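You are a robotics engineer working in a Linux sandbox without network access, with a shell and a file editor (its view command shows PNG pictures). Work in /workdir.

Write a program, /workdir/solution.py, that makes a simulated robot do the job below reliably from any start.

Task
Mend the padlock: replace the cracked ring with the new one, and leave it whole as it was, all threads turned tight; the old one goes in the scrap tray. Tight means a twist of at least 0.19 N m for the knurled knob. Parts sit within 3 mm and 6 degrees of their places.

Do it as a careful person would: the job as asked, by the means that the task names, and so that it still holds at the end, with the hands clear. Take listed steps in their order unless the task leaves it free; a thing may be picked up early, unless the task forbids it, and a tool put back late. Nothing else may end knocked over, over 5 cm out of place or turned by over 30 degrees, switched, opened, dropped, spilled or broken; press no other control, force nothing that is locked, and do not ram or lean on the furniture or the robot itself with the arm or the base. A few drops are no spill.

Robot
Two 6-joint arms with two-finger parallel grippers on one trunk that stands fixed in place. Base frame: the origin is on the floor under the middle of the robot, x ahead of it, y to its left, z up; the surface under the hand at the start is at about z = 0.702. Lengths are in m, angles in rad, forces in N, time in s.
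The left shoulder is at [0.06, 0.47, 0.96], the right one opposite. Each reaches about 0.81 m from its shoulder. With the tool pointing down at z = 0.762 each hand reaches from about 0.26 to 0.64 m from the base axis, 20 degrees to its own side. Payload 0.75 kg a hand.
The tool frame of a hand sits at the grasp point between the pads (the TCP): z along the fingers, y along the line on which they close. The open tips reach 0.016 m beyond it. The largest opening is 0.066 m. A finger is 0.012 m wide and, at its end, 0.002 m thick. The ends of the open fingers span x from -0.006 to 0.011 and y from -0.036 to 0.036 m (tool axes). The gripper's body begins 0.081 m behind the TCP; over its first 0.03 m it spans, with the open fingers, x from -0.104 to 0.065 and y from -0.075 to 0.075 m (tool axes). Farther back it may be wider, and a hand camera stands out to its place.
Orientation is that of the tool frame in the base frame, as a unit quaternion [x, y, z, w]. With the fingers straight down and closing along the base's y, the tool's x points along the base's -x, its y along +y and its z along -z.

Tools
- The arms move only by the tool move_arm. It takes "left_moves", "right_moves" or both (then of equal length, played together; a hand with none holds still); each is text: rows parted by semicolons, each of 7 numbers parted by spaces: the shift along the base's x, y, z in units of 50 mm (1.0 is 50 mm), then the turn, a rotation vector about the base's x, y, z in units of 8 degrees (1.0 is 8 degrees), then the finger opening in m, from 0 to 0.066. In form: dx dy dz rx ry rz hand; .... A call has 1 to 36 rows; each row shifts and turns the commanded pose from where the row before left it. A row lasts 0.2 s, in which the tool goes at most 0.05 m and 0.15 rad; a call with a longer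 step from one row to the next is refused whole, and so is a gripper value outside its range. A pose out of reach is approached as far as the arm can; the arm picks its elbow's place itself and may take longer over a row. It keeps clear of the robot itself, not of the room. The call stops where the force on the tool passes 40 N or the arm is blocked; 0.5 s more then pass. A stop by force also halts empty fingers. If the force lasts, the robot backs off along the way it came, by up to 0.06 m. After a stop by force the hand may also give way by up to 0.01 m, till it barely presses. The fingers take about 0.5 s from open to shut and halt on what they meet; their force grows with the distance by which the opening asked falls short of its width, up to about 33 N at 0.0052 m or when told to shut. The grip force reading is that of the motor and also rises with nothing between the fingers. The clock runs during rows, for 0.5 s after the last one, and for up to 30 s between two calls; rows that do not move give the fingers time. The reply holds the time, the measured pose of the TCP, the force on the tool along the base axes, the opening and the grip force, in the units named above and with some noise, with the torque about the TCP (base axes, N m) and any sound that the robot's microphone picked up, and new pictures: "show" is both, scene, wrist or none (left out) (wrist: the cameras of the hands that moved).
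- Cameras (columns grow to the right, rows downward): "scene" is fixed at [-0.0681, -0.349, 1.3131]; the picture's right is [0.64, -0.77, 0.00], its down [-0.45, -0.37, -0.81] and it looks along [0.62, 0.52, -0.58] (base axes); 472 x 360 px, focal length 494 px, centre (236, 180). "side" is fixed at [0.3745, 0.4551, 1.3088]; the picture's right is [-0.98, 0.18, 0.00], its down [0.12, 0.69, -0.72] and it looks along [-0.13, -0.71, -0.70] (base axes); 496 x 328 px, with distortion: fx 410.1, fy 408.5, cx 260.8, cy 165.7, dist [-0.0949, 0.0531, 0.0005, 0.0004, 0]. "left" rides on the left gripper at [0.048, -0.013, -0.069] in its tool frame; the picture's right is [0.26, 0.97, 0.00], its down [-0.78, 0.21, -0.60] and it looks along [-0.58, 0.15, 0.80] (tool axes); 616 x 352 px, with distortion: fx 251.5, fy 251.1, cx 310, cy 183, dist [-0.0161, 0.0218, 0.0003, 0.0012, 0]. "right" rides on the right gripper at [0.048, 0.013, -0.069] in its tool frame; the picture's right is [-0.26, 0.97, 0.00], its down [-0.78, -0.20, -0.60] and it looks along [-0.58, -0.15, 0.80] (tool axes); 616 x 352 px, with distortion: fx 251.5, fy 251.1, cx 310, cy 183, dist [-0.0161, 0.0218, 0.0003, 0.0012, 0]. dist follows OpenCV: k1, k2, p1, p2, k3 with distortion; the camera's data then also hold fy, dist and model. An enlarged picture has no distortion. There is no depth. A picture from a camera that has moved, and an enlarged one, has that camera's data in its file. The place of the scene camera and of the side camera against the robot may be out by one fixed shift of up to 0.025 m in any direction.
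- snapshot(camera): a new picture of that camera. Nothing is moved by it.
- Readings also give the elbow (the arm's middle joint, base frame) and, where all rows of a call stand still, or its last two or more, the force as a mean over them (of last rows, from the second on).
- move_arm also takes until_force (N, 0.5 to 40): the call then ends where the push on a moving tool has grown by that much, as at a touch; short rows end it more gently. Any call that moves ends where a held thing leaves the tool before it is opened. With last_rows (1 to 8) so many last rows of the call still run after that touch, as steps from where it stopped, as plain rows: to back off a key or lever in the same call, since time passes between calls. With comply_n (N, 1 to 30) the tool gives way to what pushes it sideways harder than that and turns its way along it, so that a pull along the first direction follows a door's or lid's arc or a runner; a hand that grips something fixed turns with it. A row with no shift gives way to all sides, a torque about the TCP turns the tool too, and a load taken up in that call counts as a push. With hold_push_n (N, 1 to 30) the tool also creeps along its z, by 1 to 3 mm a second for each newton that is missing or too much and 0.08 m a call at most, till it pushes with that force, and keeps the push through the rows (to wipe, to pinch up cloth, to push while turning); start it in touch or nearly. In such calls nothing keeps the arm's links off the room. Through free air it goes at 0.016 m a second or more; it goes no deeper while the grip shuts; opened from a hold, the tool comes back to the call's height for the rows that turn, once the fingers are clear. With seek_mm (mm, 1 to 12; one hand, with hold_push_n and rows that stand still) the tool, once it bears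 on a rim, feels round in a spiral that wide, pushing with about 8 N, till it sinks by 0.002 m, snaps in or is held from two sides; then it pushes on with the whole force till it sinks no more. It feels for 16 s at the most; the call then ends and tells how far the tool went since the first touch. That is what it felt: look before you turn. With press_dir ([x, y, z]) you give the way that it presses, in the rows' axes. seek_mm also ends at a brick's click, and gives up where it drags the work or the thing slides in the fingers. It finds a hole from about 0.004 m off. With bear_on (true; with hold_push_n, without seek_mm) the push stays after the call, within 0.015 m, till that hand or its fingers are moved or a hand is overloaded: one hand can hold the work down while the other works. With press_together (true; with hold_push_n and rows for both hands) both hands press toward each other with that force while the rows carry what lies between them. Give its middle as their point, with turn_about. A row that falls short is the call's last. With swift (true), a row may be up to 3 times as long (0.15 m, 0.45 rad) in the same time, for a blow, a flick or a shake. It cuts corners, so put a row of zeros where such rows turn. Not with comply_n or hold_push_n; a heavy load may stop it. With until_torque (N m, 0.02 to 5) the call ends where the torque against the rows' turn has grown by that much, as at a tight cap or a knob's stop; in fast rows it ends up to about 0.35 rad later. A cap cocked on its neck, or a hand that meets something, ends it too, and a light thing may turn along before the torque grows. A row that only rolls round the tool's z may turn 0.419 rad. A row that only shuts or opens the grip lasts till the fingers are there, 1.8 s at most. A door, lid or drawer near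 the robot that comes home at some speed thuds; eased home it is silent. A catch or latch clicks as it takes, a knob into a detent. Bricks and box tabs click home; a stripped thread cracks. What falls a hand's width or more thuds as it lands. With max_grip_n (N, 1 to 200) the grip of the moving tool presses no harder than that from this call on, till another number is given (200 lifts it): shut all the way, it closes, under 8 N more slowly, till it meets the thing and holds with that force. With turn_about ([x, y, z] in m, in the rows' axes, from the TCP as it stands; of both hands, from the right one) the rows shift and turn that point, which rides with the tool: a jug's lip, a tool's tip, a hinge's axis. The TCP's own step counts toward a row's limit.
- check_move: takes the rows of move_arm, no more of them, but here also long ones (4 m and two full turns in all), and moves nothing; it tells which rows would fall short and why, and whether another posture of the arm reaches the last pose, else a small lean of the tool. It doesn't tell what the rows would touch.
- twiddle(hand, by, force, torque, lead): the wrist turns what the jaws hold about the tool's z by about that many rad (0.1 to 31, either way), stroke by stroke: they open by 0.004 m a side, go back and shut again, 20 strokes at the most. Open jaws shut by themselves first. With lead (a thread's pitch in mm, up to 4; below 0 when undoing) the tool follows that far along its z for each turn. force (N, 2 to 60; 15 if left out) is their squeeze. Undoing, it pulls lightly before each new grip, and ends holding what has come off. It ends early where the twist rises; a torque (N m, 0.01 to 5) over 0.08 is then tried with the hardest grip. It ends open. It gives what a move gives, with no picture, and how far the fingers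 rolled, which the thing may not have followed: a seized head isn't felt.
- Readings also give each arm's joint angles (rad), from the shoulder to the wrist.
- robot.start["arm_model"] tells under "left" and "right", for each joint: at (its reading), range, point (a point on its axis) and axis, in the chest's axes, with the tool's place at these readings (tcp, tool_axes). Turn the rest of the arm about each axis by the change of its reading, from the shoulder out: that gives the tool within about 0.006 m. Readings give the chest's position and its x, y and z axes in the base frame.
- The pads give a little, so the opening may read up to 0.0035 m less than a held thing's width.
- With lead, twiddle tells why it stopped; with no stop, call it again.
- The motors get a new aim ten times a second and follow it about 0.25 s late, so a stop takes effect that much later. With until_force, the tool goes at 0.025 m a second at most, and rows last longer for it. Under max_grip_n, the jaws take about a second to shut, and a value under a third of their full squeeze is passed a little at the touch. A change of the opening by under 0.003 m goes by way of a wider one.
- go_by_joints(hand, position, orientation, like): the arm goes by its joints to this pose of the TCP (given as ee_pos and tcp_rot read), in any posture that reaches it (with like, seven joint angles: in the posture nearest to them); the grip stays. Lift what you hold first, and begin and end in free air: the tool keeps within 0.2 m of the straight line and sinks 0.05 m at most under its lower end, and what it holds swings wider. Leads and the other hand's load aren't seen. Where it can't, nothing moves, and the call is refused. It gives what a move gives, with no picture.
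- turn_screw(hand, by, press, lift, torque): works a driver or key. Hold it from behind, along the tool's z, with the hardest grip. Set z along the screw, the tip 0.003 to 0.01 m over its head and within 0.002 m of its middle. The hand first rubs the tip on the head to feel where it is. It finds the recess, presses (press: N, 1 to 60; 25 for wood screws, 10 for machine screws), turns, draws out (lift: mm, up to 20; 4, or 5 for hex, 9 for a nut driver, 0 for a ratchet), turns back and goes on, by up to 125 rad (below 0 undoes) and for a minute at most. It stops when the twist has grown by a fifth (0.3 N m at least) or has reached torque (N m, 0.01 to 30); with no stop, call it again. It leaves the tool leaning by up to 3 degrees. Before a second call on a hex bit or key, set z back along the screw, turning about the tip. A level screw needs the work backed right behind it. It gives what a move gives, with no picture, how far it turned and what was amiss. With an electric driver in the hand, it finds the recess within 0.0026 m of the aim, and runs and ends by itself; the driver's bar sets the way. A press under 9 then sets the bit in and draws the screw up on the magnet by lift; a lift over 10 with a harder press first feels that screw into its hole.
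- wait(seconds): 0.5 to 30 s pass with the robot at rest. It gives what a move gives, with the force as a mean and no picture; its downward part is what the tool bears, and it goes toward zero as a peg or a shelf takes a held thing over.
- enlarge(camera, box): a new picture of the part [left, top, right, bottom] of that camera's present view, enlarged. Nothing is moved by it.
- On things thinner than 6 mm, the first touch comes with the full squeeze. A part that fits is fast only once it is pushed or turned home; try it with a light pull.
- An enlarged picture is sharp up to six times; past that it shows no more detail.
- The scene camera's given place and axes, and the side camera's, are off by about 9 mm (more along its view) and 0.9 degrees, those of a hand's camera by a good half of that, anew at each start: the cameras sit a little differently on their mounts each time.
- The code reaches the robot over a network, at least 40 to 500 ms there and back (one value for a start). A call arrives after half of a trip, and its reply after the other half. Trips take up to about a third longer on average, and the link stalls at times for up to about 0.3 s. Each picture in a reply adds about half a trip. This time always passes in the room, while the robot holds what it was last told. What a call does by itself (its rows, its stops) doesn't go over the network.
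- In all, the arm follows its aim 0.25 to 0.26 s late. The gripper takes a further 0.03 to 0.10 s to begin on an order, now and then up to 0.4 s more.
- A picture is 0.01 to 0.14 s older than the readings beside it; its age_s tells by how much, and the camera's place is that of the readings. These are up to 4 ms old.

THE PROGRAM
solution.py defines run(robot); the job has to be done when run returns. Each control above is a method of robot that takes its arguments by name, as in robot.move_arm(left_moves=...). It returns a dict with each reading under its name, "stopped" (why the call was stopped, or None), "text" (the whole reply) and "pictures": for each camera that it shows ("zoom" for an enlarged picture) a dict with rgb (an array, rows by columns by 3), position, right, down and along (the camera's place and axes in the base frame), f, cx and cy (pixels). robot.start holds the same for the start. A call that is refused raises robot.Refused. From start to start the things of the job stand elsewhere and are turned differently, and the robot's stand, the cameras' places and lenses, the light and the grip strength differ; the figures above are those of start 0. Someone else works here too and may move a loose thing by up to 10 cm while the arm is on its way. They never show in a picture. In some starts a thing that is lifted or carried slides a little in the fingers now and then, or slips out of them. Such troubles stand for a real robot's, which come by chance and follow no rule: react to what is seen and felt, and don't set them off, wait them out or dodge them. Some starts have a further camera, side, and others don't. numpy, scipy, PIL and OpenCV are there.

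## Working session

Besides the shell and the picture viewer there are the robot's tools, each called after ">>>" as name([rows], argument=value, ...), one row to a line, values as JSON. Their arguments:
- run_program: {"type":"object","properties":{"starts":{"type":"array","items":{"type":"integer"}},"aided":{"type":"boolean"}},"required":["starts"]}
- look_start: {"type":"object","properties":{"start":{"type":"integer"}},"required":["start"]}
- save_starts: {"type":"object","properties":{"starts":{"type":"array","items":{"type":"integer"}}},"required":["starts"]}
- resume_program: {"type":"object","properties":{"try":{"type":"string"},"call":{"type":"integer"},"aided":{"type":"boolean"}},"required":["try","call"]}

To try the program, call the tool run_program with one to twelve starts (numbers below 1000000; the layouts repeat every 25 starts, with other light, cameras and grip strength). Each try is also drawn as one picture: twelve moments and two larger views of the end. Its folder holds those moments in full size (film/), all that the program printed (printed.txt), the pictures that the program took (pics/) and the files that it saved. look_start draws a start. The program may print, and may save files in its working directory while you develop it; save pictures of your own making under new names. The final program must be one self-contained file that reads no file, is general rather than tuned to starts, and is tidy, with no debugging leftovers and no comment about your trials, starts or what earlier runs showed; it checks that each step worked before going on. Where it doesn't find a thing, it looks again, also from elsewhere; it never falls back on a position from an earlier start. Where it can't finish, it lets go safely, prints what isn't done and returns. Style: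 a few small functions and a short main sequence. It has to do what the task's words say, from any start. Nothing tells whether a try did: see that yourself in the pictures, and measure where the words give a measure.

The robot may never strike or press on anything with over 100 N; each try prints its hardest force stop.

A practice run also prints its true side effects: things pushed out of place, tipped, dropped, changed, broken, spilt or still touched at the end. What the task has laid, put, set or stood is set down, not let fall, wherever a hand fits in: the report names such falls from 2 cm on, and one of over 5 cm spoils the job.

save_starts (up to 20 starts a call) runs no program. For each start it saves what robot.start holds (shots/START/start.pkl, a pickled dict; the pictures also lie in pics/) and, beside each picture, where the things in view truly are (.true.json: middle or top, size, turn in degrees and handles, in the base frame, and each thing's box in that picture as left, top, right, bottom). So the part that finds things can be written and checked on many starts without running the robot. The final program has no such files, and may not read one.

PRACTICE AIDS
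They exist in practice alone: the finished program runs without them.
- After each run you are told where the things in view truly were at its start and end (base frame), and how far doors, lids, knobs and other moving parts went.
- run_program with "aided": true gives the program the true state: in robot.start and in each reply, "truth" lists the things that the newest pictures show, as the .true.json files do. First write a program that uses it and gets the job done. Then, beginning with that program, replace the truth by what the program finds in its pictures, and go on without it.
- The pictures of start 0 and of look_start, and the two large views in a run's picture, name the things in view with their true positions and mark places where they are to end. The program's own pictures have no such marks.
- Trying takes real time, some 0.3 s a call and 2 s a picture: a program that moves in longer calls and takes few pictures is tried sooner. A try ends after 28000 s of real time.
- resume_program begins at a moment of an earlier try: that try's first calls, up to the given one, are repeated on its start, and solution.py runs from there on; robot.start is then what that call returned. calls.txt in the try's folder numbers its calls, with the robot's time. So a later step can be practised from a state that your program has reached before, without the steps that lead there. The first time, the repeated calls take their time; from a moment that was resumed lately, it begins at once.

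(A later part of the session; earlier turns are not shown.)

```bash
cd /workdir && cat dev/p3_arm.py
```

```text
# ---------------------------------------------------------------- the arm

DOWN = pose(turn=[0, np.pi, 0])
JOINTS = [0, 1, 3, 4, 5, 6]
FRICTION = np.array([4, 13, 6, 2, 2, 7]) * 0.001        # how far each joint trails its aim, rad
DROOP = np.array([0, -21, -10, 0, 0, 0]) * 0.001        # about how far it sags under the arm's weight
GIVE = np.array([0, -4, -1.8, 0, 0, 0]) * 0.001         # and under each newton in the hand
JITTER = np.array([0, .6, -1.3, 0, 1, 0])               # how the joints stray together from one move to the next
REACH = 0.6032                                          # shoulder to wrist
FIRST_DOUBT = spread(*[.008] * 3, *[.05] * 3, .02, .02, .01, .003, .003, .1, *[.006] * 3, *[.01] * 3)
HAND = 0.2                                              # wrist to TCP


def hand(tips, yaw=0.0, tilt=0.0):
    """Pose of a tool that points down with its fingertips at a place and its camera looking along yaw."""
    return pose(tips, [0, 0, yaw]) @ pose(turn=[0, -tilt, 0]) @ DOWN @ pose([-3 * MM, 0, -16 * MM])


def fingers(opening, shapes=FINGERS + KNUCKLES):
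    return [(shape, pose([0, opening / 2 * (-1) ** k, 0])) for k, shape in enumerate(shapes)]


class Arm:
    """One arm. From its own pictures it learns 18 errors: of its joints, of the board's pose, of its camera's mount."""

    def __init__(self, robot, name):
        self.robot, self.name = robot, name
        model, chest = robot.start['arm_model'][name], np.array(robot.start['chest position'])
        self.zero, self.limits = np.array(model['at'])[JOINTS], np.array(model['range'])[JOINTS].T
        self.pivots = np.array(model['point'])[JOINTS] + chest
        self.axes = np.array([np.array(model['axis'][j]) / norm(model['axis'][j]) for j in JOINTS])
        self.home = pose(model['tcp'] + chest, Rotation.from_matrix(np.transpose(model['tool_axes'])).as_rotvec())
        self.leftward = np.r_[0, 0, 0, 0, 0, -np.sign(self.axes[5] @ self.home[:3, 2])]
        self.lens = Picture(robot.start['pictures'][name])
        self.take(robot.start)
        self.rough_mount = inv(self.forward(self.read)[0]) @ self.lens.pose
        self.aim, self.grip, self.burden, self.droop = None, OPEN, 0, DROOP
        self.assume(np.eye(4))

    def assume(self, board):
        """Start learning afresh from a rough pose of the board in the base frame."""
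        self.rough_board, self.errors, self.doubt, self.looked = board, np.zeros(18), FIRST_DOUBT, self.read
        self.views, self.viewed = [], []

    @property
    def q(self):
        return self.read + self.errors[:6]

    @property
    def sag(self):
        return self.droop + self.burden * GIVE

    @property
    def board(self):
        """The board's pose in the base frame."""
        return self.rough_board @ pose(self.errors[6:9], self.errors[9:12])

    @property
    def mount(self):
        return self.rough_mount @ pose(self.errors[12:15], self.errors[15:])

    @property
    def tool(self):
        return self.tool_at(self.q)

    @property
    def shoulder(self):
        return carry(inv(self.board), self.pivots[1])

    def tool_at(self, q):
        return inv(self.board) @ self.forward(q)[0]

    def forward(self, q):
        """Tool pose in the base frame at joint angles q, and the Jacobian there."""
        T, axes, pivots = np.eye(4), [], []
        for axis, pivot, angle in zip(self.axes, self.pivots, q - self.zero):
            axes.append(T[:3, :3] @ axis)
            pivots.append(carry(T, pivot))
            turn = pose(turn=axis * angle)
            turn[:3, 3] = pivot - turn[:3, :3] @ pivot
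            T = T @ turn
        T = T @ self.home
        return T, np.hstack([np.cross(axes, T[:3, 3] - pivots), axes]).T

    def stretch(self, tools):
        """Line from the shoulder to the wrist at each tool pose, and how far it goes beyond the arm's reach."""
        wrist = tools[..., :3, 3] - HAND * tools[..., :3, 2] - self.shoulder
        least_bend = np.maximum(0.175 - wrist[..., 2] / REACH, 0.065)
        return wrist, norm(wrist, axis=-1) - REACH * np.cos(least_bend)

    def inverse(self, T):
        """Joint angles that put the tool at T, leaning it a little at the end of the reach; or None."""
        for _ in range(3):
            wrist, over = self.stretch(T)
            T = moved(T, np.r_[0, 0, 0, np.cross(T[:3, 2], wrist) / REACH * np.clip(over, 0, 5 * MM) / HAND])
        q = np.array([self.zero[0], .5, 1.3, 0, 1.3, 0])
        for _ in range(30):
            now, jacobian = self.forward(q)
            miss = gap(now, self.board @ T)
            if abs(miss).max() < 2e-5:
                return q if (q == np.clip(q, *self.limits * .99)).all() else None
            step = np.linalg.solve(jacobian.T @ jacobian + 1e-6 * np.eye(6), jacobian.T @ miss)
            q = q + step * min(1, 0.5 / abs(step[:5]).max())
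            q[2], q[5] = max(q[2], 0.25), (q[5] + np.pi) % (2 * np.pi) - np.pi
        return None

    def reach(self, T):
        q = self.inverse(T)
        if q is None:
            raise Trouble('a pose is out of reach')
        return q

    def effort(self, tools):
        """How awkward each of the tool poses is; infinite where it is out of reach."""
        (wrist, over), tilt = self.stretch(tools), np.pi - lean(tools)
        roll = np.arctan2((tools[..., :3, 1] * wrist).sum(axis=-1), -(tools[..., :3, 0] * wrist).sum(axis=-1))
        return np.where((over < 0) & (tilt < 50 * DEG) & (abs(roll) < 2.75),
                        tilt + 0.01 * roll ** 2 + 0.6 * ramp(over, -0.033, 0) + 0.3 * ramp(over, -0.006, 0), np.inf)

    def take(self, reply):
        """Take in the readings of a reply; the tool's place refines the joint angles, which come rounded."""
        self.stopped, self.opening = reply['stopped'], reply[self.name + '_opening']
        q = np.array(reply[self.name + '_joint angles'])[JOINTS]
        T, jacobian = self.forward(q)
        self.pull, self.twist = -reply[self.name + '_force'][2], -T[:3, 2] @ reply[self.name + '_wrist_torque']
        miss = reply[self.name + '_ee_pos'] - T[:3, 3]
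        self.read = q + jacobian[:3].T @ np.linalg.solve(jacobian[:3] @ jacobian[:3].T + 0.005 * np.eye(3), miss)

    def jump(self, q):
        """Go to joint angles through free air by an absolute command, after which the joints' aim is known."""
        self.aim = q - self.errors[:6] + self.sag
        T = self.forward(self.aim)[0]
        self.take(self.robot.go_by_joints(hand=self.name, position=T[:3, 3].tolist(),
                                          orientation=Rotation.from_matrix(T[:3, :3]).as_quat().tolist(),
                                          like=np.insert(self.aim, 2, 0).tolist()))

    def send(self, aims, **options):
        """Command a series of joint aims, one row each."""
        aims = [*np.linspace(self.aim, aims[0], int(abs(aims[0] - self.aim)[:5].sum() / 0.07) + 2)[1:-1], *aims]
        for first in range(0, len(aims), 36):
            chunk = [self.aim] + aims[first:first + 36]
            poses = [self.forward(q)[0] for q in chunk]
            rows = [np.r_[gap(a, b) / ([.05] * 3 + [8 * DEG] * 3), self.grip] for a, b in zip(poses, poses[1:])]
            text = '; '.join(' '.join('%.5f' % v for v in row) for row in rows)
            self.take(self.robot.move_arm(**{self.name + '_moves': text}, **options))
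            self.aim = self.read + self.sag if self.stopped else chunk[-1]
            if self.stopped and 'torque grew' in self.stopped:
                return
            if self.stopped:
                raise Trouble(self.stopped)

    def follow(self, path, free=True):
        """Go along a series of joint angles, leading each joint by its sag and friction. Free moves teach the sag."""
        steps = np.diff([self.q, *path], axis=0)
        leads = np.sign(steps) * FRICTION * (abs(steps) * len(path) > 0.002)
        self.send(path + leads - self.errors[:6] + self.sag)
        if free and norm(gap(self.tool, self.tool_at(path[-1]))[:3]) > 0.025:
            raise Trouble('the %s arm is held up' % self.name)
        if free:
            lag = self.aim - self.read - self.sag
            lag -= np.clip(lag - (lag - leads[-1])[4] * JITTER, -FRICTION, FRICTION)
            self.droop = np.clip(self.droop + lag / 4, DROOP - 0.012, DROOP + 0.012)
        NOTE('follow', miss=gap(self.tool, self.tool_at(path[-1])), err=path[-1] - self.q, sag=self.sag)  #dev

    def glide(self, T, speed=0.05, free=True):
        """Take the tool straight to T."""
        start = self.tool
        way = gap(start, T)
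        count = int(max(norm(way[:3]) / (0.2 * speed), norm(way[3:]) / 0.1)) + 2
        self.follow([self.reach(moved(start, way * (k + 1) / count)) for k in range(count)], free)

    def small_step(self, miss):
        """Joint step that takes out a small miss with shoulder and wrist alone, leaning the tool: the others stray more."""
        step, jacobian = np.zeros(6), self.forward(self.q)[1][np.ix_([0, 1, 2, 5], [1, 3, 4, 5])]
        step[[1, 3, 4, 5]] = np.linalg.solve(jacobian, np.r_[self.board[:3, :3] @ miss[:3], miss[5]])
        return step.clip(-.08, .08)

    def nudge(self, miss, free=True):
        self.follow(self.q + np.outer([0.5, 1], self.small_step(miss)), free)

    def stir(self, radius):
        """Keep pressing and feel round in a spiral, out and back."""
        steps = [self.small_step(radius * np.sin(a / 4) * np.r_[np.cos(a), np.sin(a), 0, 0, 0, 0])
                 for a in np.linspace(0, 4 * np.pi, 17)[1:]]
        self.send(self.aim + steps)

    def settle(self, T, within=1.2 * MM, level=2.5 * MM):
        """Take the tool straight to T and go on correcting till it is that near, sideways and in height."""
        for tries in range(14):
            miss, ease = gap(self.tool, T), 1 + 0.1 * max(tries - 4, 0)
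            NOTE('settle', miss=miss)  #dev
            miss[2] *= abs(miss[2]) > level * ease
            if norm(miss[3:5]) > 2 * DEG * ease or norm(miss * [1, 1, .5, 0, 0, .06]) > 6 * MM:
                self.glide(T)
            elif miss[2] or norm(miss * [1, 1, 0, 0, 0, .02]) > within * ease:
                self.nudge(miss)
            else:
                return
        if norm(gap(self.tool, T)[:3]) > 4 * MM:
            raise Trouble('something is in the way of the hand')

    def lower(self, T):
        """Feel down to T in short steps, stopping at what is in the way; gives the height that is left."""
        for height in np.arange(-1.5 * MM, self.tool[2, 3] - T[2, 3] - MM, 4 * MM)[::-1]:
            self.nudge(gap(self.tool, raised(T, height)), free=False)
            NOTE('lower', miss=gap(self.tool, raised(T, height)), pull=self.pull)  #dev
            if self.tool[2, 3] - T[2, 3] > height + 2.5 * MM and self.pull < -2.5:
                break
        NOTE('lowered', miss=gap(self.tool, T))  #dev
        return self.tool[2, 3] - T[2, 3]

    def roll(self, turn, pace=0.41, pressing=False, **options):
        """Roll the wrist to the left, by pace in each row, with the other joints at ease unless pressing."""
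        aim = self.aim if pressing else self.read + self.sag
        self.send(np.linspace(aim, aim + turn * self.leftward, int(abs(turn) / pace) + 2), **options)

        self.grip, self.burden = opening, 0
        self.send([self.aim])

    def picture(self, at=None, zoom=1.0):
        """A picture from the hand, enlarged round the point at."""
        size = self.lens.size
        self.lens.pose = self.tool @ self.mount
        middle = size / 2 if at is None else self.lens.project(at)
        corner = np.clip(middle - size / zoom / 2, 0, size - size / zoom)
        box = [int(v) for v in np.r_[corner, corner + size / zoom]]
        pic = Picture(self.robot.enlarge(camera=self.name, box=box)['pictures']['zoom'])
        pic.read, pic.opening = self.read, self.opening
        return self.posed(pic)

    def posed(self, pic, bodies=()):
        """The picture with its camera's pose and the fingers in its view as they are now believed to have been."""
        tool = self.tool_at(pic.read + self.errors[:6])
        margin = MM + 1.5 * np.sqrt(self.doubt[12, 12])
        pic.pose, pic.bodies = tool @ self.mount, [(s, tool @ at, margin) for s, at in fingers(pic.opening)] + list(bodies)
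        return pic

    def learn(self, pic, pieces, eye, reach, scatter=0.0):
        """Correct the errors by a thing's edges, tried from scattered guesses; eye() is the camera's pose against it."""
        errors, effect = self.errors, []
        pic.pose = eye()
        for self.errors in errors + 1e-5 * np.eye(18):
            effect.append(gap(np.eye(4), pic.pose @ inv(eye())) / 1e-5)
        self.errors, effect = errors, np.transpose(effect)
        doubt = effect @ self.doubt @ effect.T + spread(*[0.1 * MM] * 3, *[0.001] * 3)
        shifts = {0, -scatter, scatter}
        fits = [fit(pic, pieces, np.eye(4), doubt, reach, np.r_[x, y, 0, 0, 0, 0]) for x in shifts for y in shifts]
        step, left, share = max(fits, key=lambda found: found[2])
        NOTE('learn', step=step, share=share)  #dev
        if share > 0.7:
            gain = self.doubt @ effect.T @ inv(doubt)
            self.errors, self.doubt = errors + gain @ step, self.doubt - gain @ (doubt - left) @ gain.T
        return share > 0.7

    def sight_board(self, pic, bodies, reach=8, scatter=0.0):
        travel = min(abs(pic.read - self.looked).max(), 1)
        self.doubt = self.doubt + spread(.002, .003, .003, .004, .004, .004, *[0] * 12) * (0.1 + travel)
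        self.looked = pic.read
        return self.learn(self.posed(pic, bodies), [(BOARD if reach > 10 else BOARD_TOP, np.eye(4))],
                          lambda: self.tool_at(pic.read + self.errors[:6]) @ self.mount, reach, scatter)

    def sight_fingers(self, pic, reach=4, scatter=0.0):
        pic.bodies = []
        return self.learn(pic, fingers(pic.opening, FINGERS), lambda: self.mount, reach, scatter)
```

```bash
cd /workdir && cat dev/p4_bench.py
```

```text
# ---------------------------------------------------------------- the bench: what lies where

HOVER = 0.038
ABOUT = np.arange(-180, 180, 15) * DEG
FLAT = spread(.005, .005, .0004, .005, .005, .1)
ATTITUDES = [spun(yaw) @ pitched(tilt * DEG) for tilt, step in ((0, 24), (22, 3), (90, 1), (180, 24)) for yaw in ABOUT[::step]]
AGAIN = spread(.002, .002, .002, .04, .04, .04)
ASKEW = spread(.005, .005, .005, .2, .2, .2)
GRIPPED = spread(.003, .001, .003, .02, .1, .03)


class Thing:
    """A loose thing. Its seat is its pose on the padlock; held is its pose in the tool frame while it is gripped."""

    def __init__(self, name, shape, seat=(0, 0, 0), pinch=(0, 0, 0), turns=np.arange(0, 360, 6) * DEG):
        self.name, self.shape, self.held, self.lost, self.read = name, shape, None, False, False
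        self.seat = self.pose = pose(np.array(seat) * MM)
        self.leeway, self.least_credit = 1.5 * MM + shape.size[2] / 13, 0.3 if shape is KNOB else 0.42
        self.attitudes = ATTITUDES if shape in (KNOB, RING) else [spun(yaw) for yaw in ABOUT / 2]
        self.grasp = DOWN @ pose(np.array(pinch) * -MM)
        self.grasps = np.array([spun(turn) @ pitched(pitch) @ self.grasp @ pose([0, 0, -4 * MM * abs(np.sin(2 * pitch))])
                                for turn in turns for pitch in np.arange(-180, 180, 5) * DEG])


@functools.lru_cache(8)
def hand_points(opening):
    """Points all over the fingers, the gripper's body, the box on its back, the wrist and the camera, in the tool frame."""
    points = [carry(at, np.linspace(shape.points[:, None], shape.points, 7).reshape(-1, 3)) for shape, at in fingers(opening)]
    blocks = (np.mgrid[-52:66:13, -75:76:15, -111:-80:30], np.mgrid[-106:-60:14, -30:31:15, -141:-80:60],
              np.mgrid[-40:41:80, -40:41:80, -240:-139:50], np.mgrid[36:73:12, -36:37:12, -55:-54])
    return np.unique(np.vstack(points + [grid.reshape(3, -1).T * MM for grid in blocks]).round(4), axis=0)


class Bench:
    """What is known of the things on the table, kept up to date by looking from the working arm."""

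    def __init__(self, robot):
        self.robot, self.arms, self.frame = robot, [Arm(robot, name) for name in ('left', 'right')], np.eye(4)
        self.arm, self.seeks, self.blocked = None, 0, []
        self.knob, self.plate, self.old, self.new, self.tray = self.things = [
            Thing('knob', KNOB, (0, 0, 80), (0.8, 0, 9)), Thing('end plate', PLATE, (19, 0, 65), (3.5, 0, 14), (0, np.pi)),
            Thing('cracked ring', RING, (0, 0, 54), (3.5, 0, 13.5)), Thing('new ring', RING, (0, 0, 54), (3.5, 0, 13)),
            Thing('scrap tray', TRAY)]

    @property
    def load(self):
        return [thing for thing in self.things if thing.held is not None]

    @property
    def free_arms(self):
        return [self.arm] if self.load else self.arms

    def hand_and_load(self, opening):
        """Points all over the hand and what it holds, in the tool frame."""
        loads = [carry(t.held, t.shape.points * [k, k, 1.5]) for t in self.load for k in (.2, .6, 1)]
        return np.vstack([hand_points(opening)] + loads)

    def bodies(self, *without):
        """Shape, pose and margin of everything on the table but the given things."""
        for thing in self.load:
            thing.pose = self.arm.tool @ thing.held
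        loose = [(shape, t.pose, MM * (4 if t is self.tray else 1)) for t in self.things if not t.lost and t not in without
                 for shape in (TRAY_WALLS if t is self.tray else [t.shape])]
        return loose + [(shape, self.frame, 0.5 * MM) for shape in FRAME if FRAME not in without]

    def clearance(self, tool, points, *without):
        """Room between points on the tool and all but the given things; more is asked for far from the fingertips."""
        placed = carry(tool, points)
        low = placed[:, 2] < max(0.115, placed[:, 2].min() + MM)
        room = distance(placed[low], self.bodies(*without) + GROUND) - 7 * MM * ramp(points[low, 2], .01, -.04)
        return min(room.min(), distance(placed, SHELF).min())

    def fits(self, arm, tool, thing, gape, room):
        """Whether the hand has that room at a pose, opened by gape more than the thing, and the arm can take it there."""
        return self.clearance(tool, hand_points(thing.shape.size[1] + gape), thing) > room and arm.inverse(tool) is not None

    def sunk(self, thing, T):
        """The pose T, let down from a little higher onto what is under it."""
        T, bodies, sole = raised(T, 0.02), self.bodies(thing) + GROUND, thing.shape.points @ T[:3, :3].T * [0.8, 0.8, 1]
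        for _ in range(20):
            T = raised(T, -max(distance(T[:3, 3] + sole, bodies).min(), 0))
        return T

    def rest(self, thing, T):
        """The pose T, laid flat or on its side, whichever is nearer, on what is under it."""
        axis, tilt = np.cross([0, 0, 1], T[:3, 2]), lean(T)
        return self.sunk(thing, moved(T, np.r_[0, 0, 0, axis / (norm(axis) + 1e-9) * (round(tilt / QUARTER) * QUARTER - tilt)]))

    def solid(self, thing, T):
        """From 1 where a thing at pose T just touches other things to 0 where it floats or reaches into them."""
        room = distance(carry(T, np.vstack([thing.shape.points, thing.shape.core])), self.bodies(thing) + GROUND).min()
        return ramp(room, -6 * MM, -3.5 * MM) * ramp(room, 9 * MM, 5 * MM)

    def travel(self, T):
        """Go to T by the joints, rising as far as the things on the way need."""
        arm, goal = self.arm, self.arm.reach(T)
        points = self.hand_and_load(max(arm.opening, arm.grip))
        way, up, lifts = np.linspace(arm.q, goal, 25), np.array([0, -.012, 0, 0, .012, 0]), np.zeros(25)
        for k, q in enumerate(way):
            while lifts[k] < 40 and self.clearance(arm.tool_at(q + lifts[k] * up), points, *self.load) < 8 * MM:
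                lifts[k] += 1
        lifts = np.max([np.r_[lifts[1:], 0], lifts, np.r_[0, lifts[:-1]]], axis=0)
        lifts = np.minimum(np.maximum.accumulate(lifts), np.maximum.accumulate(lifts[::-1])[::-1])
        way = np.vstack([arm.q, way + lifts[:, None] * up, goal])
        steps = np.array([gap(arm.tool_at(a), arm.tool_at(b)) for a, b in zip(way, way[1:])])
        rows = np.r_[0, np.cumsum(np.maximum(norm(steps[:, :3], axis=1) / .022, norm(steps[:, 3:], axis=1) / .11) + 1e-6)]
        at = np.r_[np.arange(rows[-1] - .75, 0, -1)[::-1], max(rows[-1] - .25, 0), rows[-1]]
        arm.follow(np.transpose([np.interp(at, rows, joint) for joint in way.T]))

    def viewpoint(self, arm, point, away, azimuth):
        """Cost and tool pose of the arm's best view down onto a point from one side, the fingers at least that far away."""
        tools = np.array([pose(point, [0, 0, yaw]) @ pitched(tilt) @ DOWN @ pose([side * far - .02, 0, -far]) for yaw in ABOUT
                          for tilt in np.arange(-40, 41, 8) * DEG for far in (away, away + .04, away + .08) for side in (0, .4)])
        rays = (tools @ arm.mount)[:, :3, 3] - point
        off = norm(rays / norm(rays, axis=1)[:, None] - (spun(azimuth) @ pitched(28 * DEG))[:3, 2], axis=1)
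        cost = np.where(rays[:, 2] > 0.6 * norm(rays, axis=1), 0.5 * arm.effort(tools) + 2 * off + 4 * norm(rays, axis=1), np.inf)
        for k in np.argsort(cost)[:np.isfinite(cost).sum()]:
            sight = distance(np.linspace(point, point + rays[k], 30)[8:], self.bodies(*self.things)).min()
            if sight > 0.015 < self.clearance(tools[k], self.hand_and_load(OPEN), *self.load) and arm.inverse(tools[k]) is not None:
                return cost[k] + (arm is not self.arm), tools[k]
        return np.inf, None

    def face(self, point, away, azimuth):
        """Turn a hand's camera on a point from one side; gives whether that could be done."""
        options = [(*self.viewpoint(arm, point, away, azimuth), arm) for arm in self.free_arms]
        _, tool, arm = min(options, key=lambda option: option[0])
        if tool is not None:
            self.employ(arm)
            arm.grip = 0 if self.load else OPEN
            self.travel(tool)
        return tool is not None

    def look(self):
        """A whole picture from the hand, with the arm's errors and the pose of the padlock's frame corrected by it."""
        pic = self.arm.picture()
        if self.arm.sight_board(pic, self.bodies()):
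            self.arm.posed(pic, self.bodies(FRAME))
            step, _, share = fit(pic, [(s, np.eye(4)) for s in FRAME], self.frame, spread(.001, .001, *[1e-5] * 3, .02), 4)
            if share > 0.6:
                self.frame = self.frame @ pose(step[:3], step[3:])
            NOTE('frame', T=self.frame, share=share)  #dev
        return pic

    def close_up(self, thing, at, fill):
        """A picture in which a thing at a place fills about that much of the height, as far as enlarging helps."""
        pic = self.look()
        zoom = min(fill * norm(pic.pose[:3, 3] - at) * pic.size[1] / pic.f / (0.085 if thing is self.knob else thing.shape.size[0]), 2.5)
        return self.arm.posed(self.arm.picture(at, zoom) if zoom > 1.25 else pic, self.bodies(thing))

    def note(self, thing, T, pic):
        """Take a thing to be at pose T, where the picture has shown it."""
        lettered = read_letters(pic, T, not thing.lost) if thing is self.new else None
        thing.pose, thing.read, thing.lost = T if lettered is None else lettered, lettered is not None, False

    def inspect(self, thing, doubt=FLAT):
        """Correct the pose of a thing; the farther it seems from where it should be, the clearer it has to show."""
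        self.bodies()
        pic = self.close_up(thing, thing.pose[:3, 3], 0.6)
        doubt, axes = (doubt, np.eye(4)) if thing.held is None else (GRIPPED, self.arm.tool)
        fits = [refine(pic, thing.shape, T, doubt, 10, axes) for T in (thing.pose, slide(pic, thing.shape, thing.pose, 7 * MM))]
        scores = [credit(pic, thing.shape, T, 0)[0] - 0.2 * ramp(norm(gap(thing.pose, T)[:3]), 4 * MM, 0.01) for T in fits]
        NOTE('inspect', thing=thing.name, step=gap(thing.pose, fits[np.argmax(scores)]), share=max(scores), T=fits[np.argmax(scores)])  #dev
        if max(scores) < thing.least_credit:
            thing.lost = True
            raise Trouble('the %s is not where it should be' % thing.name)
        self.note(thing, fits[np.argmax(scores)], pic)
        if thing.held is not None:
            thing.held = inv(self.arm.tool) @ thing.pose
            NOTE('held', step=gap(inv(thing.grasp), thing.held))  #dev

    def identify(self, thing, pics, at):
        """Credit and pose of the thing near a place, in whatever attitude, as all the pictures together show it best."""
        shape, fits = thing.shape, []
        starts = [self.sunk(thing, pose(at) @ turn) for turn in thing.attitudes] + [self.frame @ thing.seat]
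        for pic in pics:
            others = [other for other in pics if other is not pic]
            seeds = [refine(pic, shape, slide(pic, shape, T, 0.028), ASKEW) for T in starts]
            for T in sorted(seeds, key=lambda seed: -credit(pic, shape, seed)[0])[:5]:
                ray = gap(T, pic.pose)[:3] * np.linspace(-0.12, 0.12, 41)[:, None]
                depths = sum(credit(other, shape, T, blur=MM, shifts=ray) for other in others) - norm(ray, axis=1)
                T, score = pose(ray[depths.argmax()]) @ T, 0
                for view in *others, pic:
                    T = refine(view, shape, T, AGAIN, 5)
                    score += credit(view, shape, T)[0] / len(pics)
                fits.append((score * self.solid(thing, T), T))
        score, T = max(fits, key=lambda found: found[0])
        flat = self.rest(thing, T)
        return score, flat if norm(gap(T, flat) / ([3 * MM] * 3 + [6 * DEG] * 3)) < 1 else T

    def seek(self, thing, at):
        """Look at a place from three sides; gives whether the thing is there."""
        pics = []
        for azimuth in np.arange(3) * 120 * DEG + self.seeks:
            if self.face(at, 0.03 + thing.shape.size[0], azimuth):
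                pics.append(self.close_up(thing, at, 0.35))
        self.seeks += 1
        if len(pics) < 2:
            return False
        SEEK(self, thing, pics, at)  #dev
        score, T = self.identify(thing, pics, at)
        NOTE('inspect', thing=thing.name, share=score, T=T)  #dev
        if score > thing.least_credit + 0.1:
            self.note(thing, T, pics[-1])
        return not thing.lost

    def likely(self, thing, pics):
        """The few likeliest poses of a thing on the table."""
        turns = ABOUT / 2 if thing in (self.plate, self.tray) else [0]
        return itertools.islice(match(pics, thing.shape, [0, 0, 4 * MM], (.25, .35), turns), 4)

    def guesses(self, thing):
        """Where to look for a lost thing: under its last place, then where views from high up suggest, then on the padlock."""
        if thing.pose is not None:
            yield thing.pose
        for arm in self.free_arms:
            self.employ(arm)
            pics, arm.grip = [], 0 if self.load else OPEN
            for tool, earlier in zip(self.lookout(arm), arm.views):
                self.travel(tool)
                pics.append(arm.posed(self.look(), self.bodies()))
                pics[-1].earlier = arm.posed(earlier, arm.viewed)
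            SEEK(self, thing, pics, None)  #dev
            yield from self.likely(thing, pics)
            yield raised(self.plate.seat, 0.01)

    def find(self, thing):
        """Search for a thing if it is lost."""
        if thing.lost and thing.held is None:
            if not any(self.seek(thing, self.sunk(thing, guess)[:3, 3]) for guess in self.guesses(thing)):
                raise Trouble('the %s is not to be found' % thing.name)

    def lookout(self, arm):
        """Tool poses high over the board from which an arm's camera sees all round it."""
        side = np.sign(arm.shoulder[1])
        back = arm.shoulder * [1, 1, 0] * max(1 - 0.6 / norm(arm.shoulder[:2]), 0)
        return [hand(back + [x, y * side, z], yaw * DEG * side)
                for x, y, z, yaw in ((-.1, .01, .2, -15), (-.03, .02, .15, 70), (-.03, .06, .15, -100))]

    def retire(self):
        """Take both hands well clear of the table."""
        if self.arm:
            self.travel(self.lookout(self.arm)[0])
        for arm in self.arms:
            arm.jump(arm.reach(inv(arm.board) @ hand([.33, .42 * np.sign(arm.pivots[0][1]), 1.03])))
        self.arm = None

    def employ(self, arm):
        """Bring this arm over the board, with the other out of the way."""
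        if arm is not self.arm:
            self.retire()
            arm.jump(arm.reach(self.lookout(arm)[0]))
            self.arm = arm
        if not arm.views:
            self.calibrate(arm)

    def calibrate(self, arm):
        """Learn an arm's errors from views of its fingers and of the board; the views are kept to show later changes."""
        views, doubt = [], None
        for tool in self.lookout(arm):
            self.travel(tool)
            views.append(arm.picture())
            if doubt is None:
                arm.sight_fingers(views[0], 16, 6 * MM)
                doubt = arm.doubt
                arm.sight_board(views[0], [], 25, 25 * MM)
        for reach in (16, 8):
            self.sketch(views)
            arm.doubt = doubt
            seen = [arm.sight_board(pic, self.bodies(), reach) for pic in views]
        NOTE('calibrated', seen=seen)  #dev
        if not any(seen):
            raise Trouble('the %s hand does not see the board' % arm.name)
        arm.views, arm.viewed = views, self.bodies()

    def sketch(self, pics):
        """Note the likeliest places of tray and new ring, unless an arm has looked the board over already."""
        for thing in () if any(arm.views for arm in self.arms) else (self.tray, self.new):
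            thing.pose = next(self.likely(thing, [self.arm.posed(pic, self.bodies(thing)) for pic in pics]), None)
            thing.lost = thing.pose is None

    def survey(self):
        """Find the board from all cameras, then the tray and the new ring from the nearer hand."""
        if self.arm:
            self.retire()
        pics = [Picture(self.robot.snapshot(camera=name)['pictures'][name])
                for name in ('scene', 'side') if name in self.robot.start['pictures']]
        for arm in self.arms:
            arm.assume(np.eye(4))
            pics.append(arm.picture())
        board = next(match(pics, BOARD, [.45, 0, .712], (.35, .35), np.arange(-90, 90, 6) * DEG), None)
        if board is None:
            self.retire()
            raise Trouble('the board is not to be seen')
        for arm in self.arms:
            arm.assume(board)
        self.arms.sort(key=lambda arm: norm(arm.shoulder))
        self.employ(self.arms[0])
        for thing in self.tray, self.new:
            thing.lost = True
            self.find(thing)
        return True
```

```bash
cd /workdir && cat dev/p5_job.py; cat dev/devhead.py dev/devtail.py dev/x6.py; ls -la; du -sh runs/* 2>/dev/null | tail -15
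```

```text
# ---------------------------------------------------------------- handling

GAPE = 14 * MM          # how much wider than a thing the fingers come down round it
RELEASE = 6 * MM        # and how much wider they open to let it go
ROOM = 1.5 * MM         # what the fingers keep from other things
PLATE_WEIGHT = 1.7      # N


def easiest(bench, arm, thing, tools, cost, gape, room=ROOM):
    """The first pose of the cheapest row of tool poses at all of which the arm's hand fits, or None."""
    cost = cost + arm.effort(tools).sum(axis=1) + 0.02 * norm(tools[:, 0] - arm.tool, axis=(1, 2))
    for row in tools[np.argsort(cost)[:min(np.isfinite(cost).sum(), 800)]]:
        if all(bench.fits(arm, tool, thing, gape, room) for tool in row):
            return row[0]
    return None


def choose_grasp(bench, thing, goal):
    """Employ an arm that can take a thing and give its tool pose; if there is one, a grasp that also suits the goal."""
    ways = ([thing.pose, goal], [thing.pose])[goal is None:]
    for room, places, arm, gape in itertools.product((ROOM, 0, -ROOM), ways, bench.arms, (GAPE, RELEASE)):
        tool = easiest(bench, arm, thing, np.array(places) @ thing.grasps[:, None], -1.5 * lean(thing.grasps), gape, room)
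        if tool is not None:
            bench.employ(arm)
            arm.grip = thing.shape.size[1] + gape
            return tool
    thing.lost = True
    raise Trouble('the %s cannot be reached' % thing.name)


def approach(bench, thing, choose):
    """Hover over the tool pose that choose gives, if any, and look at the thing, till that pose stays as it is."""
    for looks in range(4):
        tool = choose()
        if tool is None or looks and norm(gap(bench.arm.tool, raised(tool, HOVER)) * [1, 1, .2, .03, .03, .03]) < 0.012:
            return tool
        bench.travel(raised(tool, HOVER))
        bench.inspect(thing)
    raise Trouble('the %s is not seen clearly' % thing.name)


def close_on(arm, thing, tool):
    """Come down round a thing and shut the fingers; they have to stay at its height and as far apart as it is wide."""
    arm.settle(raised(tool, thing.shape.size[2] + 3 * MM), 2 * MM, 5 * MM)
    arm.settle(tool, level=thing.leeway - MM)
    arm.set_grip(0)
    NOTE('closed', miss=gap(arm.tool, tool), opening=arm.opening)  #dev
    if not holds(arm, thing) or abs(gap(arm.tool, tool)[2]) > thing.leeway:
        raise Trouble('the fingers did not meet the %s squarely' % thing.name)


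def holds(arm, thing):
    return abs(arm.opening - thing.shape.size[1]) < 4.5 * MM


def take_hold(bench, thing):
    thing.held = inv(bench.arm.tool) @ thing.pose
    thing.held[1, 3], bench.arm.burden = 0, PLATE_WEIGHT * (thing is bench.plate)


def on_padlock(bench, thing):
    frame = bench.bodies(*bench.things)
    return distance(carry(thing.pose, thing.shape.points), frame).min() < 0.01


def comes_off(bench, thing):
    """Pull lightly on a thing gripped on the padlock till it rises; if the padlock's weight hangs on it, let it back."""
    arm, start = bench.arm, bench.arm.tool
    if not on_padlock(bench, thing):
        return True
    for height in range(5 if thing is bench.knob else 13, 18, 4):
        arm.glide(raised(start, height * MM), free=False)
        NOTE('pull', step=gap(start, arm.tool), pull=arm.pull)  #dev
        if arm.pull > 4.8 + arm.burden / 2:
            break
        if gap(start, arm.tool)[2] > 4 * MM:
            return True
    arm.settle(start)
    return False


def lift(bench, thing):
    bench.arm.glide(raised(bench.arm.tool, HOVER - 8 * MM * on_padlock(bench, thing)), 0.03)
    NOTE('lifted', pull=bench.arm.pull)  #dev
    bench.inspect(thing)


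def pick(bench, thing, goal=None):
    """Take a thing and lift it clear, unless it is in the hand already."""
    if thing.held is None:
        tool = approach(bench, thing, lambda: choose_grasp(bench, thing, goal))
        NOTE('pick', T=thing.pose, tool=tool)  #dev
        close_on(bench.arm, thing, tool)
        take_hold(bench, thing)
        if not comes_off(bench, thing):
            thing.held = None
            raise Trouble('the %s sticks' % thing.name)
        lift(bench, thing)


def let_go(bench, thing):
    """Open the fingers, draw back, and see where the thing has come to lie."""
    arm = bench.arm
    thing.pose, thing.held = bench.rest(thing, arm.tool @ thing.held), None
    arm.set_grip(arm.opening + (GAPE if bench.fits(arm, raised(arm.tool, 4 * MM), thing, GAPE, 0) else RELEASE))
    arm.glide(raised(arm.tool, HOVER))
    bench.inspect(thing)


def stances(thing):
    """Poses in which the hand can stand the held thing on the origin so that it is plain how it comes to lie."""
    poses = np.array([spun(yaw) @ pitched(tilt) @ DOWN @ thing.held for yaw in ABOUT for tilt in np.arange(-45, 50, 5) * DEG])
    poses[:, :3, 3] = np.outer((poses[:, 2, :3] @ thing.shape.points.T).min(axis=1), [0, 0, -1])
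    return poses[(abs(poses[:, 2, 2]) > 0.88) | (abs(poses[:, 2, 2]) < 0.06)]


def choose_place(bench, thing, places, cost, gape):
    """Tool pose that brings the held thing, as upright as may be, to the best of the given poses; or None."""
    tools = places @ inv(thing.held)
    return easiest(bench, bench.arm, thing, tools.reshape(-1, 1, 4, 4), (cost + 5 * lean(places)).ravel(), gape)


def set_down(bench, thing, tool):
    NOTE('set down', T=tool @ thing.held, tool=tool)  #dev
    bench.arm.settle(raised(tool, 22 * MM), 2 * MM, 4 * MM)
    bench.arm.glide(raised(tool, 8 * MM))
    if bench.arm.lower(raised(tool, -MM)) > 7 * MM:
        bench.blocked.append((thing.shape, tool @ thing.held))
        raise Trouble('something is under the %s' % thing.name)
    let_go(bench, thing)


def lay_by(bench, thing, bound_for=(0, 0, 0)):
    """Set the held thing down on a free part of the board, within reach of the arm nearest to where it is bound."""
    cell, grid = 5 * MM, square(0.2, 5 * MM)
    taken = bench.bodies(thing) + bench.blocked + GROUND[:1] + [(TRAY, bench.tray.pose)] * (not bench.tray.lost)
    room = np.minimum(distance(grid + [0, 0, cell], taken), (BOARD.size / 2 - abs(grid))[..., :2].min(axis=-1) + cell)
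    room -= thing.shape.size[1] / 2
    spots = grid[::2, ::2][room[::2, ::2] > 6 * MM]
    places = np.array([pose(spot) for spot in spots])[:, None] @ stances(thing)
    ends = [places[..., :2, 3] + places[..., :2, 0] * side * np.diff(thing.shape.size[:2]) / 2 for side in (1, -1)]
    room = np.min([room[tuple(np.moveaxis(np.rint(end / cell).astype(int) + len(grid) // 2, -1, 0))] for end in ends], axis=0)
    shoulder = min((arm.shoulder for arm in bench.arms), key=lambda point: norm(point - bound_for))
    remote = norm(spots, axis=1) + ramp(norm((spots - shoulder)[:, :2], axis=1), 0.55, 0.7)
    facing = places[..., :2, 2] @ shoulder[:2]
    cost = np.where(room > 6 * MM, (0.5 + lean(places)) * ramp(room, 0.025, 0) + remote[:, None] - facing, np.inf)
    tool = choose_place(bench, thing, places, cost, GAPE + RELEASE)
    if tool is None:
        raise Trouble('there is no room to set the %s down' % thing.name)
    bench.travel(raised(tool, HOVER))
    set_down(bench, thing, tool)


def slip_on(bench, thing, seat, within=3 * MM):
    """Lower the held thing over the spindle to its seat, feeling round where it bears on something."""
    arm, clear = bench.arm, STUD_TOP + thing.shape.size[2] / 2 - seat[2, 3] + 4.5 * MM
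    bench.travel(raised(seat, clear + 12 * MM) @ inv(thing.held))
    bench.inspect(thing)
    if thing is bench.knob:
        thing.held = pose(thing.held[:3, 3]) @ DOWN
    tool = bench.frame @ seat @ inv(thing.held)
    arm.settle(raised(tool, clear), 0.7 * MM)
    for radius in (3, 4, 5, 6):
        if arm.lower(tool) < within:
            return
        arm.stir(radius * MM)
    bench.look(); scene(bench)  #dev
    raise Trouble('the %s does not go over the spindle' % thing.name)


def recover(bench):
    """After a trouble: see whether the hand still holds its load and can take it along, and draw back."""
    arm = bench.arm
    for thing in bench.load:
        if not (holds(arm, thing) and comes_off(bench, thing)):
            thing.pose, thing.held, thing.lost = arm.tool @ thing.held, None, True
    if not bench.load:
        arm.set_grip(min(arm.opening + RELEASE, OPEN))
    for _ in range(2 * (arm.tool[2, 3] < 0.13)):
        arm.nudge(np.r_[0, 0, 0.022, 0, 0, 0], free=False)
    arm.jump(arm.q)


# ---------------------------------------------------------------- the thread

STROKE = 5.2                        # rad that the wrist rolls at a go
RISE = 1.25 * MM * STROKE / (2 * np.pi)
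THREAD = 8 * MM                     # how far the knob runs on the spindle
TIGHT = 0.19 + 0.1                  # N m, with what the wrist's friction adds to the reading
STIFF = 0.11                        # and what a knob that runs freely stays under
UPRIGHT = spread(*[.002] * 3, *[1e-4] * 3)


def on_spindle(knob):
    return knob.held is None and norm(gap(knob.pose, raised(knob.seat, THREAD / 2))[:3]) < THREAD and lean(knob.pose) < 0.2


def on_knob(bench, at, roll):
    """Tool pose that grips the upright knob at a place, the wrist rolled that far."""
    outward = at - bench.arm.shoulder
    return pose(at, [0, 0, np.arctan2(outward[1], outward[0]) + roll]) @ bench.knob.grasp


def grip_knob(bench, roll):
    """Grip the knob on the spindle with the wrist rolled that far."""
    bench.employ(bench.arms[0])
    arm, knob = bench.arm, bench.knob
    arm.grip, knob.pose = KNOB.size[1] + GAPE, pose(knob.pose[:3, 3])
    above = raised(on_knob(bench, knob.pose[:3, 3], roll), 0.03)
    if norm(gap(arm.tool, above)[:3]) < 0.012 and lean(arm.tool) > 175 * DEG:
        arm.roll((arm.inverse(above) - arm.q) @ arm.leftward)
    else:
        bench.travel(above)
    bench.inspect(knob, UPRIGHT)
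    close_on(arm, knob, on_knob(bench, knob.pose[:3, 3], roll))


def leave_knob(arm):
    arm.roll(0)
    arm.set_grip(KNOB.size[1] + GAPE)
    arm.glide(raised(arm.tool, 0.03))


def wandered(arm, start):
    """Whether the fingers have slid sideways, as they do on a knob that doesn't turn with them."""
    return norm(gap(start, arm.tool)[:2]) > 4 * MM


def unscrew(bench, knob):
    for strokes in range(14):
        grip_knob(bench, -STROKE / 2)
        arm, start = bench.arm, bench.arm.tool
        arm.roll(0.4, pace=0.1)
        NOTE('loosen', twist=arm.twist, step=gap(start, arm.tool))  #dev
        if -arm.twist < STIFF and not wandered(arm, start):
            arm.roll(STROKE - 0.4)
            knob.pose = raised(knob.pose, RISE)
            take_hold(bench, knob)
            if (gap(knob.seat, knob.pose)[2] > THREAD + 0.4 * MM or strokes > 9) and comes_off(bench, knob):
                return lift(bench, knob)
            knob.held = None
        leave_knob(arm)
    raise Trouble('the knob does not come off')


def start_thread(bench, knob):
    pick(bench, knob)
    if knob.lost or lean(knob.held) < 175 * DEG or abs(knob.held[0, 3] - MM) > 2.5 * MM:
        return lay_by(bench, knob)
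    knob.held = pose(knob.held[:3, 3]) @ DOWN
    slip_on(bench, knob, on_knob(bench, knob.seat[:3, 3] + [0, 0, THREAD], STROKE / 2) @ inv(knob.grasp), 1.5 * MM)
    bench.arm.roll(-STROKE, pressing=True)
    knob.pose = bench.arm.tool @ knob.held
    NOTE('started', T=knob.pose)  #dev
    if norm(gap(bench.frame @ knob.seat, knob.pose)[:3]) < THREAD + 0.5 * MM or not comes_off(bench, knob):
        knob.held = None
        leave_knob(bench.arm)


def tighten(arm):
    """Turn the gripped knob on in steps, small ones once it resists; gives whether two readings in a row showed it tight."""
    start, twists, turned = arm.tool, [0, 0], 0
    while turned < STROKE and min(twists[-2:]) < TIGHT and not wandered(arm, start):
        step = 0.02 if max(twists[-5:]) > STIFF else 0.18
        arm.send([arm.aim - step * arm.leftward] * 2)
        twists.append(arm.twist)
        turned += step
    NOTE('twists', twists=np.round(twists[2:], 2).tolist(), step=gap(start, arm.tool))  #dev
    return min(twists[-2:]) >= TIGHT


def wind_on(bench, knob):
    """Turn the knob on, stroke by stroke, till it is tight."""
    for _ in range(14):
        grip_knob(bench, STROKE / 2)
        far = knob.pose[2, 3] - knob.seat[2, 3] > 2.6 * RISE
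        bench.arm.roll(-STROKE * far, until_torque=STIFF)
        tight = not far and tighten(bench.arm)
        leave_knob(bench.arm)
        if tight:
            return
    raise Trouble('the knob does not get tight')


# ---------------------------------------------------------------- the steps; each is repeated till it sees its work done

def set_aside(bench, thing):
    bench.find(thing)
    if thing.held is None and not on_padlock(bench, thing):
        return True
    if thing is bench.knob and on_spindle(thing):
        unscrew(bench, thing)
    pick(bench, thing)
    lay_by(bench, thing)


def scrap(bench, ring):
    def in_tray():
        return choose_place(bench, ring, pose(carry(tray.pose, [0, 0, -6 * MM])) @ stances(ring), 0, RELEASE)

    tray = bench.tray
    bench.find(ring)
    bench.find(tray)
    if ring.held is None and distance(ring.pose[:3, 3], [(TRAY, tray.pose)]) < 0:
        return True
    pick(bench, ring, None if on_padlock(bench, ring) else pose(gap(ring.pose, tray.pose)[:3]) @ ring.pose)
    tool = approach(bench, tray, in_tray)
    if tool is None:
        return lay_by(bench, ring, tray.pose[:3, 3])
    set_down(bench, ring, tool)


def fit_on(bench, thing):
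    bench.find(thing)
    miss = gap(thing.pose, bench.frame @ thing.seat)
    NOTE('seated', miss=miss)  #dev
    if thing.held is None and norm(miss[:3]) < 2.5 * MM and norm(miss[3:]) < 4 * DEG:
        return True
    pick(bench, thing, raised(thing.seat, 2 * MM))
    tool = thing.seat @ inv(thing.held)
    if thing.lost or lean(tool) < 122 * DEG or not bench.fits(bench.arm, raised(tool, 4 * MM), thing, RELEASE, -ROOM):
        return lay_by(bench, thing)
    slip_on(bench, thing, thing.seat)
    let_go(bench, thing)
    if thing is bench.new and not thing.read and bench.face(thing.pose[:3, 3], 0.05, np.pi):
        bench.inspect(thing)


def screw_on(bench, knob):
    bench.find(knob)
    if not on_spindle(knob):
        return start_thread(bench, knob)
    wind_on(bench, knob)
    bench.inspect(knob, UPRIGHT)
    return gap(knob.seat, knob.pose)[2] < 2.5 * MM


def look_over(bench, ring):
    for thing in bench.tray, ring:
        if not (thing.lost or bench.load) and bench.face(thing.pose[:3, 3], 0.1, 0):
            bench.inspect(thing)
    return scrap(bench, ring)


def scene(b,p=(0,0,.07),cam='scene',z=6):  #dev
    pic=Picture(b.robot.start['pictures'][cam]);u=pic.project(carry(b.arm.board,p));W,H=pic.size  #dev
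    b.robot.enlarge(camera=cam,box=[int(u[0]-W/2/z),int(u[1]-H/2/z),int(u[0]+W/2/z),int(u[1]+H/2/z)])  #dev


def withdraw(bench):
    for thing in bench.load:
        lay_by(bench, thing)
    bench.retire()
    return True


def persist(bench, step, *things):
    """Repeat a step till it finds its work done; gives whether it did."""
    troubled, patience = False, 30
    while patience > 0:
        NOTE('STEP', step=step.__name__, thing=' '.join(t.name for t in things)); SAVE(bench, step, things)  #dev
        try:
            if troubled and bench.arm:
                recover(bench)
            if step(bench, *things):
                return True
            troubled, patience = False, patience - 1
        except (Trouble, bench.robot.Refused) as trouble:
            print('Trouble: %s' % trouble)
            NOTE('TROUBLE', why=str(trouble))  #dev
            troubled, patience = True, patience - 3
    return False


def run(robot):
    bench = Bench(robot)
    RESTORE(bench)  #dev
    job = [('find the parts', Bench.survey),
           ('take off the knob', set_aside, bench.knob),
           ('take off the end plate', set_aside, bench.plate),
           ('scrap the cracked ring', scrap, bench.old),
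           ('fit the new ring', fit_on, bench.new),
           ('put the end plate back', fit_on, bench.plate),
           ('screw the knob tight', screw_on, bench.knob),
           ('see that the cracked ring is still in the tray', look_over, bench.old)]
    while SKIP(job[0][1], job[0][2:]): job.pop(0)  #dev
    while job and persist(bench, *job[0][1:]):
        job.pop(0)
    persist(bench, withdraw)
    print('Not done: ' + ', '.join(words for words, *_ in job) if job else 'The padlock is mended.')
import pickle, traceback
_LOG=[]
class Rec:
    def __init__(s,robot):
        s.robot=robot; s.start=robot.start; s.Refused=robot.Refused; s.resumed=robot.start['time']>1
        if s.resumed: s.start=pickle.load(open('/workdir/runs/%s/log.pkl'%open('/workdir/dev/resume.txt').read().split()[0],'rb'))[0][2]
        _LOG.append(('start',{},s.start))
    def __getattr__(s,n):
        f=getattr(s.robot,n)
        def g(**k):
            r=f(**k); _LOG.append((n,k,r)); return r
        return g
def NOTE(n,**k): _LOG.append(('note',k,{'text':n}))
def DEBUG(pic,pixels,good): _LOG.append(('dots',dict(pixels=pixels.astype('f'),good=good),{'text':''}))
def TRUTH(name):
    for n,k,r in _LOG[::-1]:
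        for t in r.get('truth') or []:
            if t['name']==name: return t
_SKIP=[]
def _plain(d): return {k:v for k,v in d.items() if k not in('robot','lens','reply','shape','grasps','grasp','seat','arms','arm','things','knob','plate','old','new','tray','survey','views','viewed','attitudes','least_credit','leeway')}
def SAVE(b,step,things):
    import copy
    views={a.name:[dict(p.__dict__,bodies=[],streaks={}) for p in a.views] for a in b.arms}
    _LOG.append(('dots0',dict(views=views,viewed={a.name:[(_SHAPES().index(s),T,m) for s,T,m in a.viewed] for a in b.arms},**copy.deepcopy(dict(step=(step.__name__,[t.name for t in things]),bench=_plain(b.__dict__),arm=b.arm and b.arm.name,arms=[_plain(a.__dict__) for a in b.arms],things=[_plain(t.__dict__) for t in b.things]))),{'text':''}))
def _SHAPES(): return [BOARD,POCKET,TRAY,RING,PLATE,KNOB]+TRAY_WALLS+FRAME+FINGERS+KNUCKLES
def RESTORE(b):
    if not b.robot.resumed: return False
    run,call=open('/workdir/dev/resume.txt').read().split();c=0;S=None
    L=pickle.load(open('/workdir/runs/%s/log.pkl'%run,'rb'));c=L[0][1].get('first',0)
    for n,k,r in L[1:]:
        if n not in('note','dots','dots0'): c+=1
        if n=='dots0' and c==int(call) and 'step' in k: S=k
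    _LOG[0][1]['first']=int(call)
    b.__dict__.update(S['bench']);b.arm=[a for a in b.arms if a.name==S['arm']][0]
    b.arms.sort(key=lambda a:a.name!=S['arms'][0]['name'])
    for o,d in zip(b.arms+b.things,S['arms']+S['things']): o.__dict__.update({k:v for k,v in d.items() if k not in('sag','weight')})
    for a in b.arms:
        a.viewed=[(_SHAPES()[i],T,m) for i,T,m in S['viewed'][a.name]]
        for d in (S['views'] or {}).get(a.name,[]):
            p=Picture.__new__(Picture);p.__dict__.update(d);a.views.append(p)
    _SKIP.append(S['step']);return True
def SKIP(step,things):
    if _SKIP and _SKIP[0]==(step.__name__,[t.name for t in things]): _SKIP.clear()
    return bool(_SKIP)
def _pp(p): return p and dict(p.__dict__,rgb=p.rgb.astype('f2'),streaks={},earlier=_pp(p.earlier),bodies=[(_SHAPES().index(s),P,m) for s,P,m in p.bodies])
def SEEK(b,thing,pics,at):
    import copy
    _LOG.append(('dots0',dict(seek=thing.name,at=at,pics=[_pp(p) for p in pics],frame=b.frame,things=copy.deepcopy([_plain(t.__dict__) for t in b.things])),{'text':''}))

_run=run
def run(robot):
    try: _run(Rec(robot))
    except Exception as e: print('CRASH',repr(e),[(f.name,f.lineno) for f in traceback.extract_tb(e.__traceback__)][2:])
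    finally: pickle.dump(_LOG,open('log.pkl','wb'))
# practice only: drop the load at random moments
import sys as _s
_send=Arm.send;_init=Bench.__init__;_D={'n':0}
def _i(b,r):
    _init(b,r);_D['b']=b;_D['rng']=np.random.default_rng(int(abs(r.start['left_ee_pos'][0]*1e4+r.start['right_ee_pos'][1]*1e6))+SEED)
Bench.__init__=_i
def _sd(a,aims,**o):
    b=_D['b'];f=_s._getframe();names=[]
    while f: names.append(f.f_code.co_name);f=f.f_back
    if b.load and _D['n']<DROPS and ('travel' in names or 'lift' in names) and _D['rng'].random()<len(aims)/RATE*(.5 if b.load[0] is b.plate else 1):
        _D['n']+=1;k=_D['rng'].integers(1,len(aims)+1);_send(a,aims[:k]);a.grip=a.opening+.008;_send(a,[a.aim]);a.grip=0;_send(a,[a.aim]);a.aim=a.read+a.sag;a.jump(a.q)
        raise Trouble('DROPPED %s at %s'%(b.load[0].name,(a.tool[:3,3]*1000).round()))
    _send(a,aims,**o)
Arm.send=_sd
SEED=0;DROPS=2;RATE=70
total 212
drwxr-xr-x  9 agent agent  4096 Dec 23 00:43 .
drwxr-xr-x 22 root  root   4096 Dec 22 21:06 ..
drwxr-xr-x  2 agent agent  4096 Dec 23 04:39 __pycache__
-rw-r--r--  1 agent agent  1316 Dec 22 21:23 a1.py
-rw-r--r--  1 agent agent   547 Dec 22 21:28 a2.py
-rw-r--r--  1 agent agent  2336 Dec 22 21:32 a3.py
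-rw-r--r--  1 agent agent  4177 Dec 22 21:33 a4.py
-rw-r--r--  1 agent agent  1209 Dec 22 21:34 a5.py
-rw-r--r--  1 agent agent  2429 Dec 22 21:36 a6.py
-rw-r--r--  1 agent agent  1126 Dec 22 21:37 a7.py
-rw-r--r--  1 agent agent  1033 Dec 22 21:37 a8.py
-rw-r--r--  1 agent agent  2205 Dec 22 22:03 b1.py
-rw-r--r--  1 agent agent  1696 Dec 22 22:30 b10.py
-rw-r--r--  1 agent agent  2749 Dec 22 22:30 b11.py
-rw-r--r--  1 agent agent  1238 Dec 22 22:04 b2.py
-rw-r--r--  1 agent agent   672 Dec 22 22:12 b3.py
-rw-r--r--  1 agent agent   623 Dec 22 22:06 b4.py
-rw-r--r--  1 agent agent  1751 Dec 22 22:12 b5.py
-rw-r--r--  1 agent agent  1345 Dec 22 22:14 b6.py
-rw-r--r--  1 agent agent  1255 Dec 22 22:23 b7.py
-rw-r--r--  1 agent agent   594 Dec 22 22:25 b8.py
-rw-r--r--  1 agent agent   448 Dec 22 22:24 b9.py
drwxr-xr-x  8 agent agent  4096 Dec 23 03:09 dev
-rwxr-xr-x  1 agent agent   147 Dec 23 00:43 l.sh
-rwxr-xr-x  1 agent agent   133 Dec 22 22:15 mk.sh
-rw-r--r--  1 agent agent   544 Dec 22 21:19 mont.py
drwxr-xr-x  2 agent agent  4096 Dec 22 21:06 pics
drwxr-xr-x 85 agent agent  4096 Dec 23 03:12 runs
drwxr-xr-x 27 agent agent  4096 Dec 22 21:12 shots
-rw-r--r--  1 agent agent 69986 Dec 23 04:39 solution.py
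drwxr-xr-x  3 agent agent  4096 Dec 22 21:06 start0
-rw-r--r--  1 agent agent   752 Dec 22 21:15 summ.py
-rw-r--r--  1 agent agent   568 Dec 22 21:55 summ2.py
-rw-r--r--  1 agent agent   672 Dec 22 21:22 tile.py
drwxr-xr-x  2 agent agent  4096 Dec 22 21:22 v
92M	runs/024_start24
86M	runs/024_start3
90M	runs/024_start6
88M	runs/024_start7
116M	runs/024_start8
312M	runs/025_start0
126M	runs/025_start10
1.2G	runs/025_start11
646M	runs/025_start12
1.3G	runs/025_start18
410M	runs/025_start2
74M	runs/025_start23
60M	runs/025_start4
120M	runs/025_start5
850M	runs/025_start9
```

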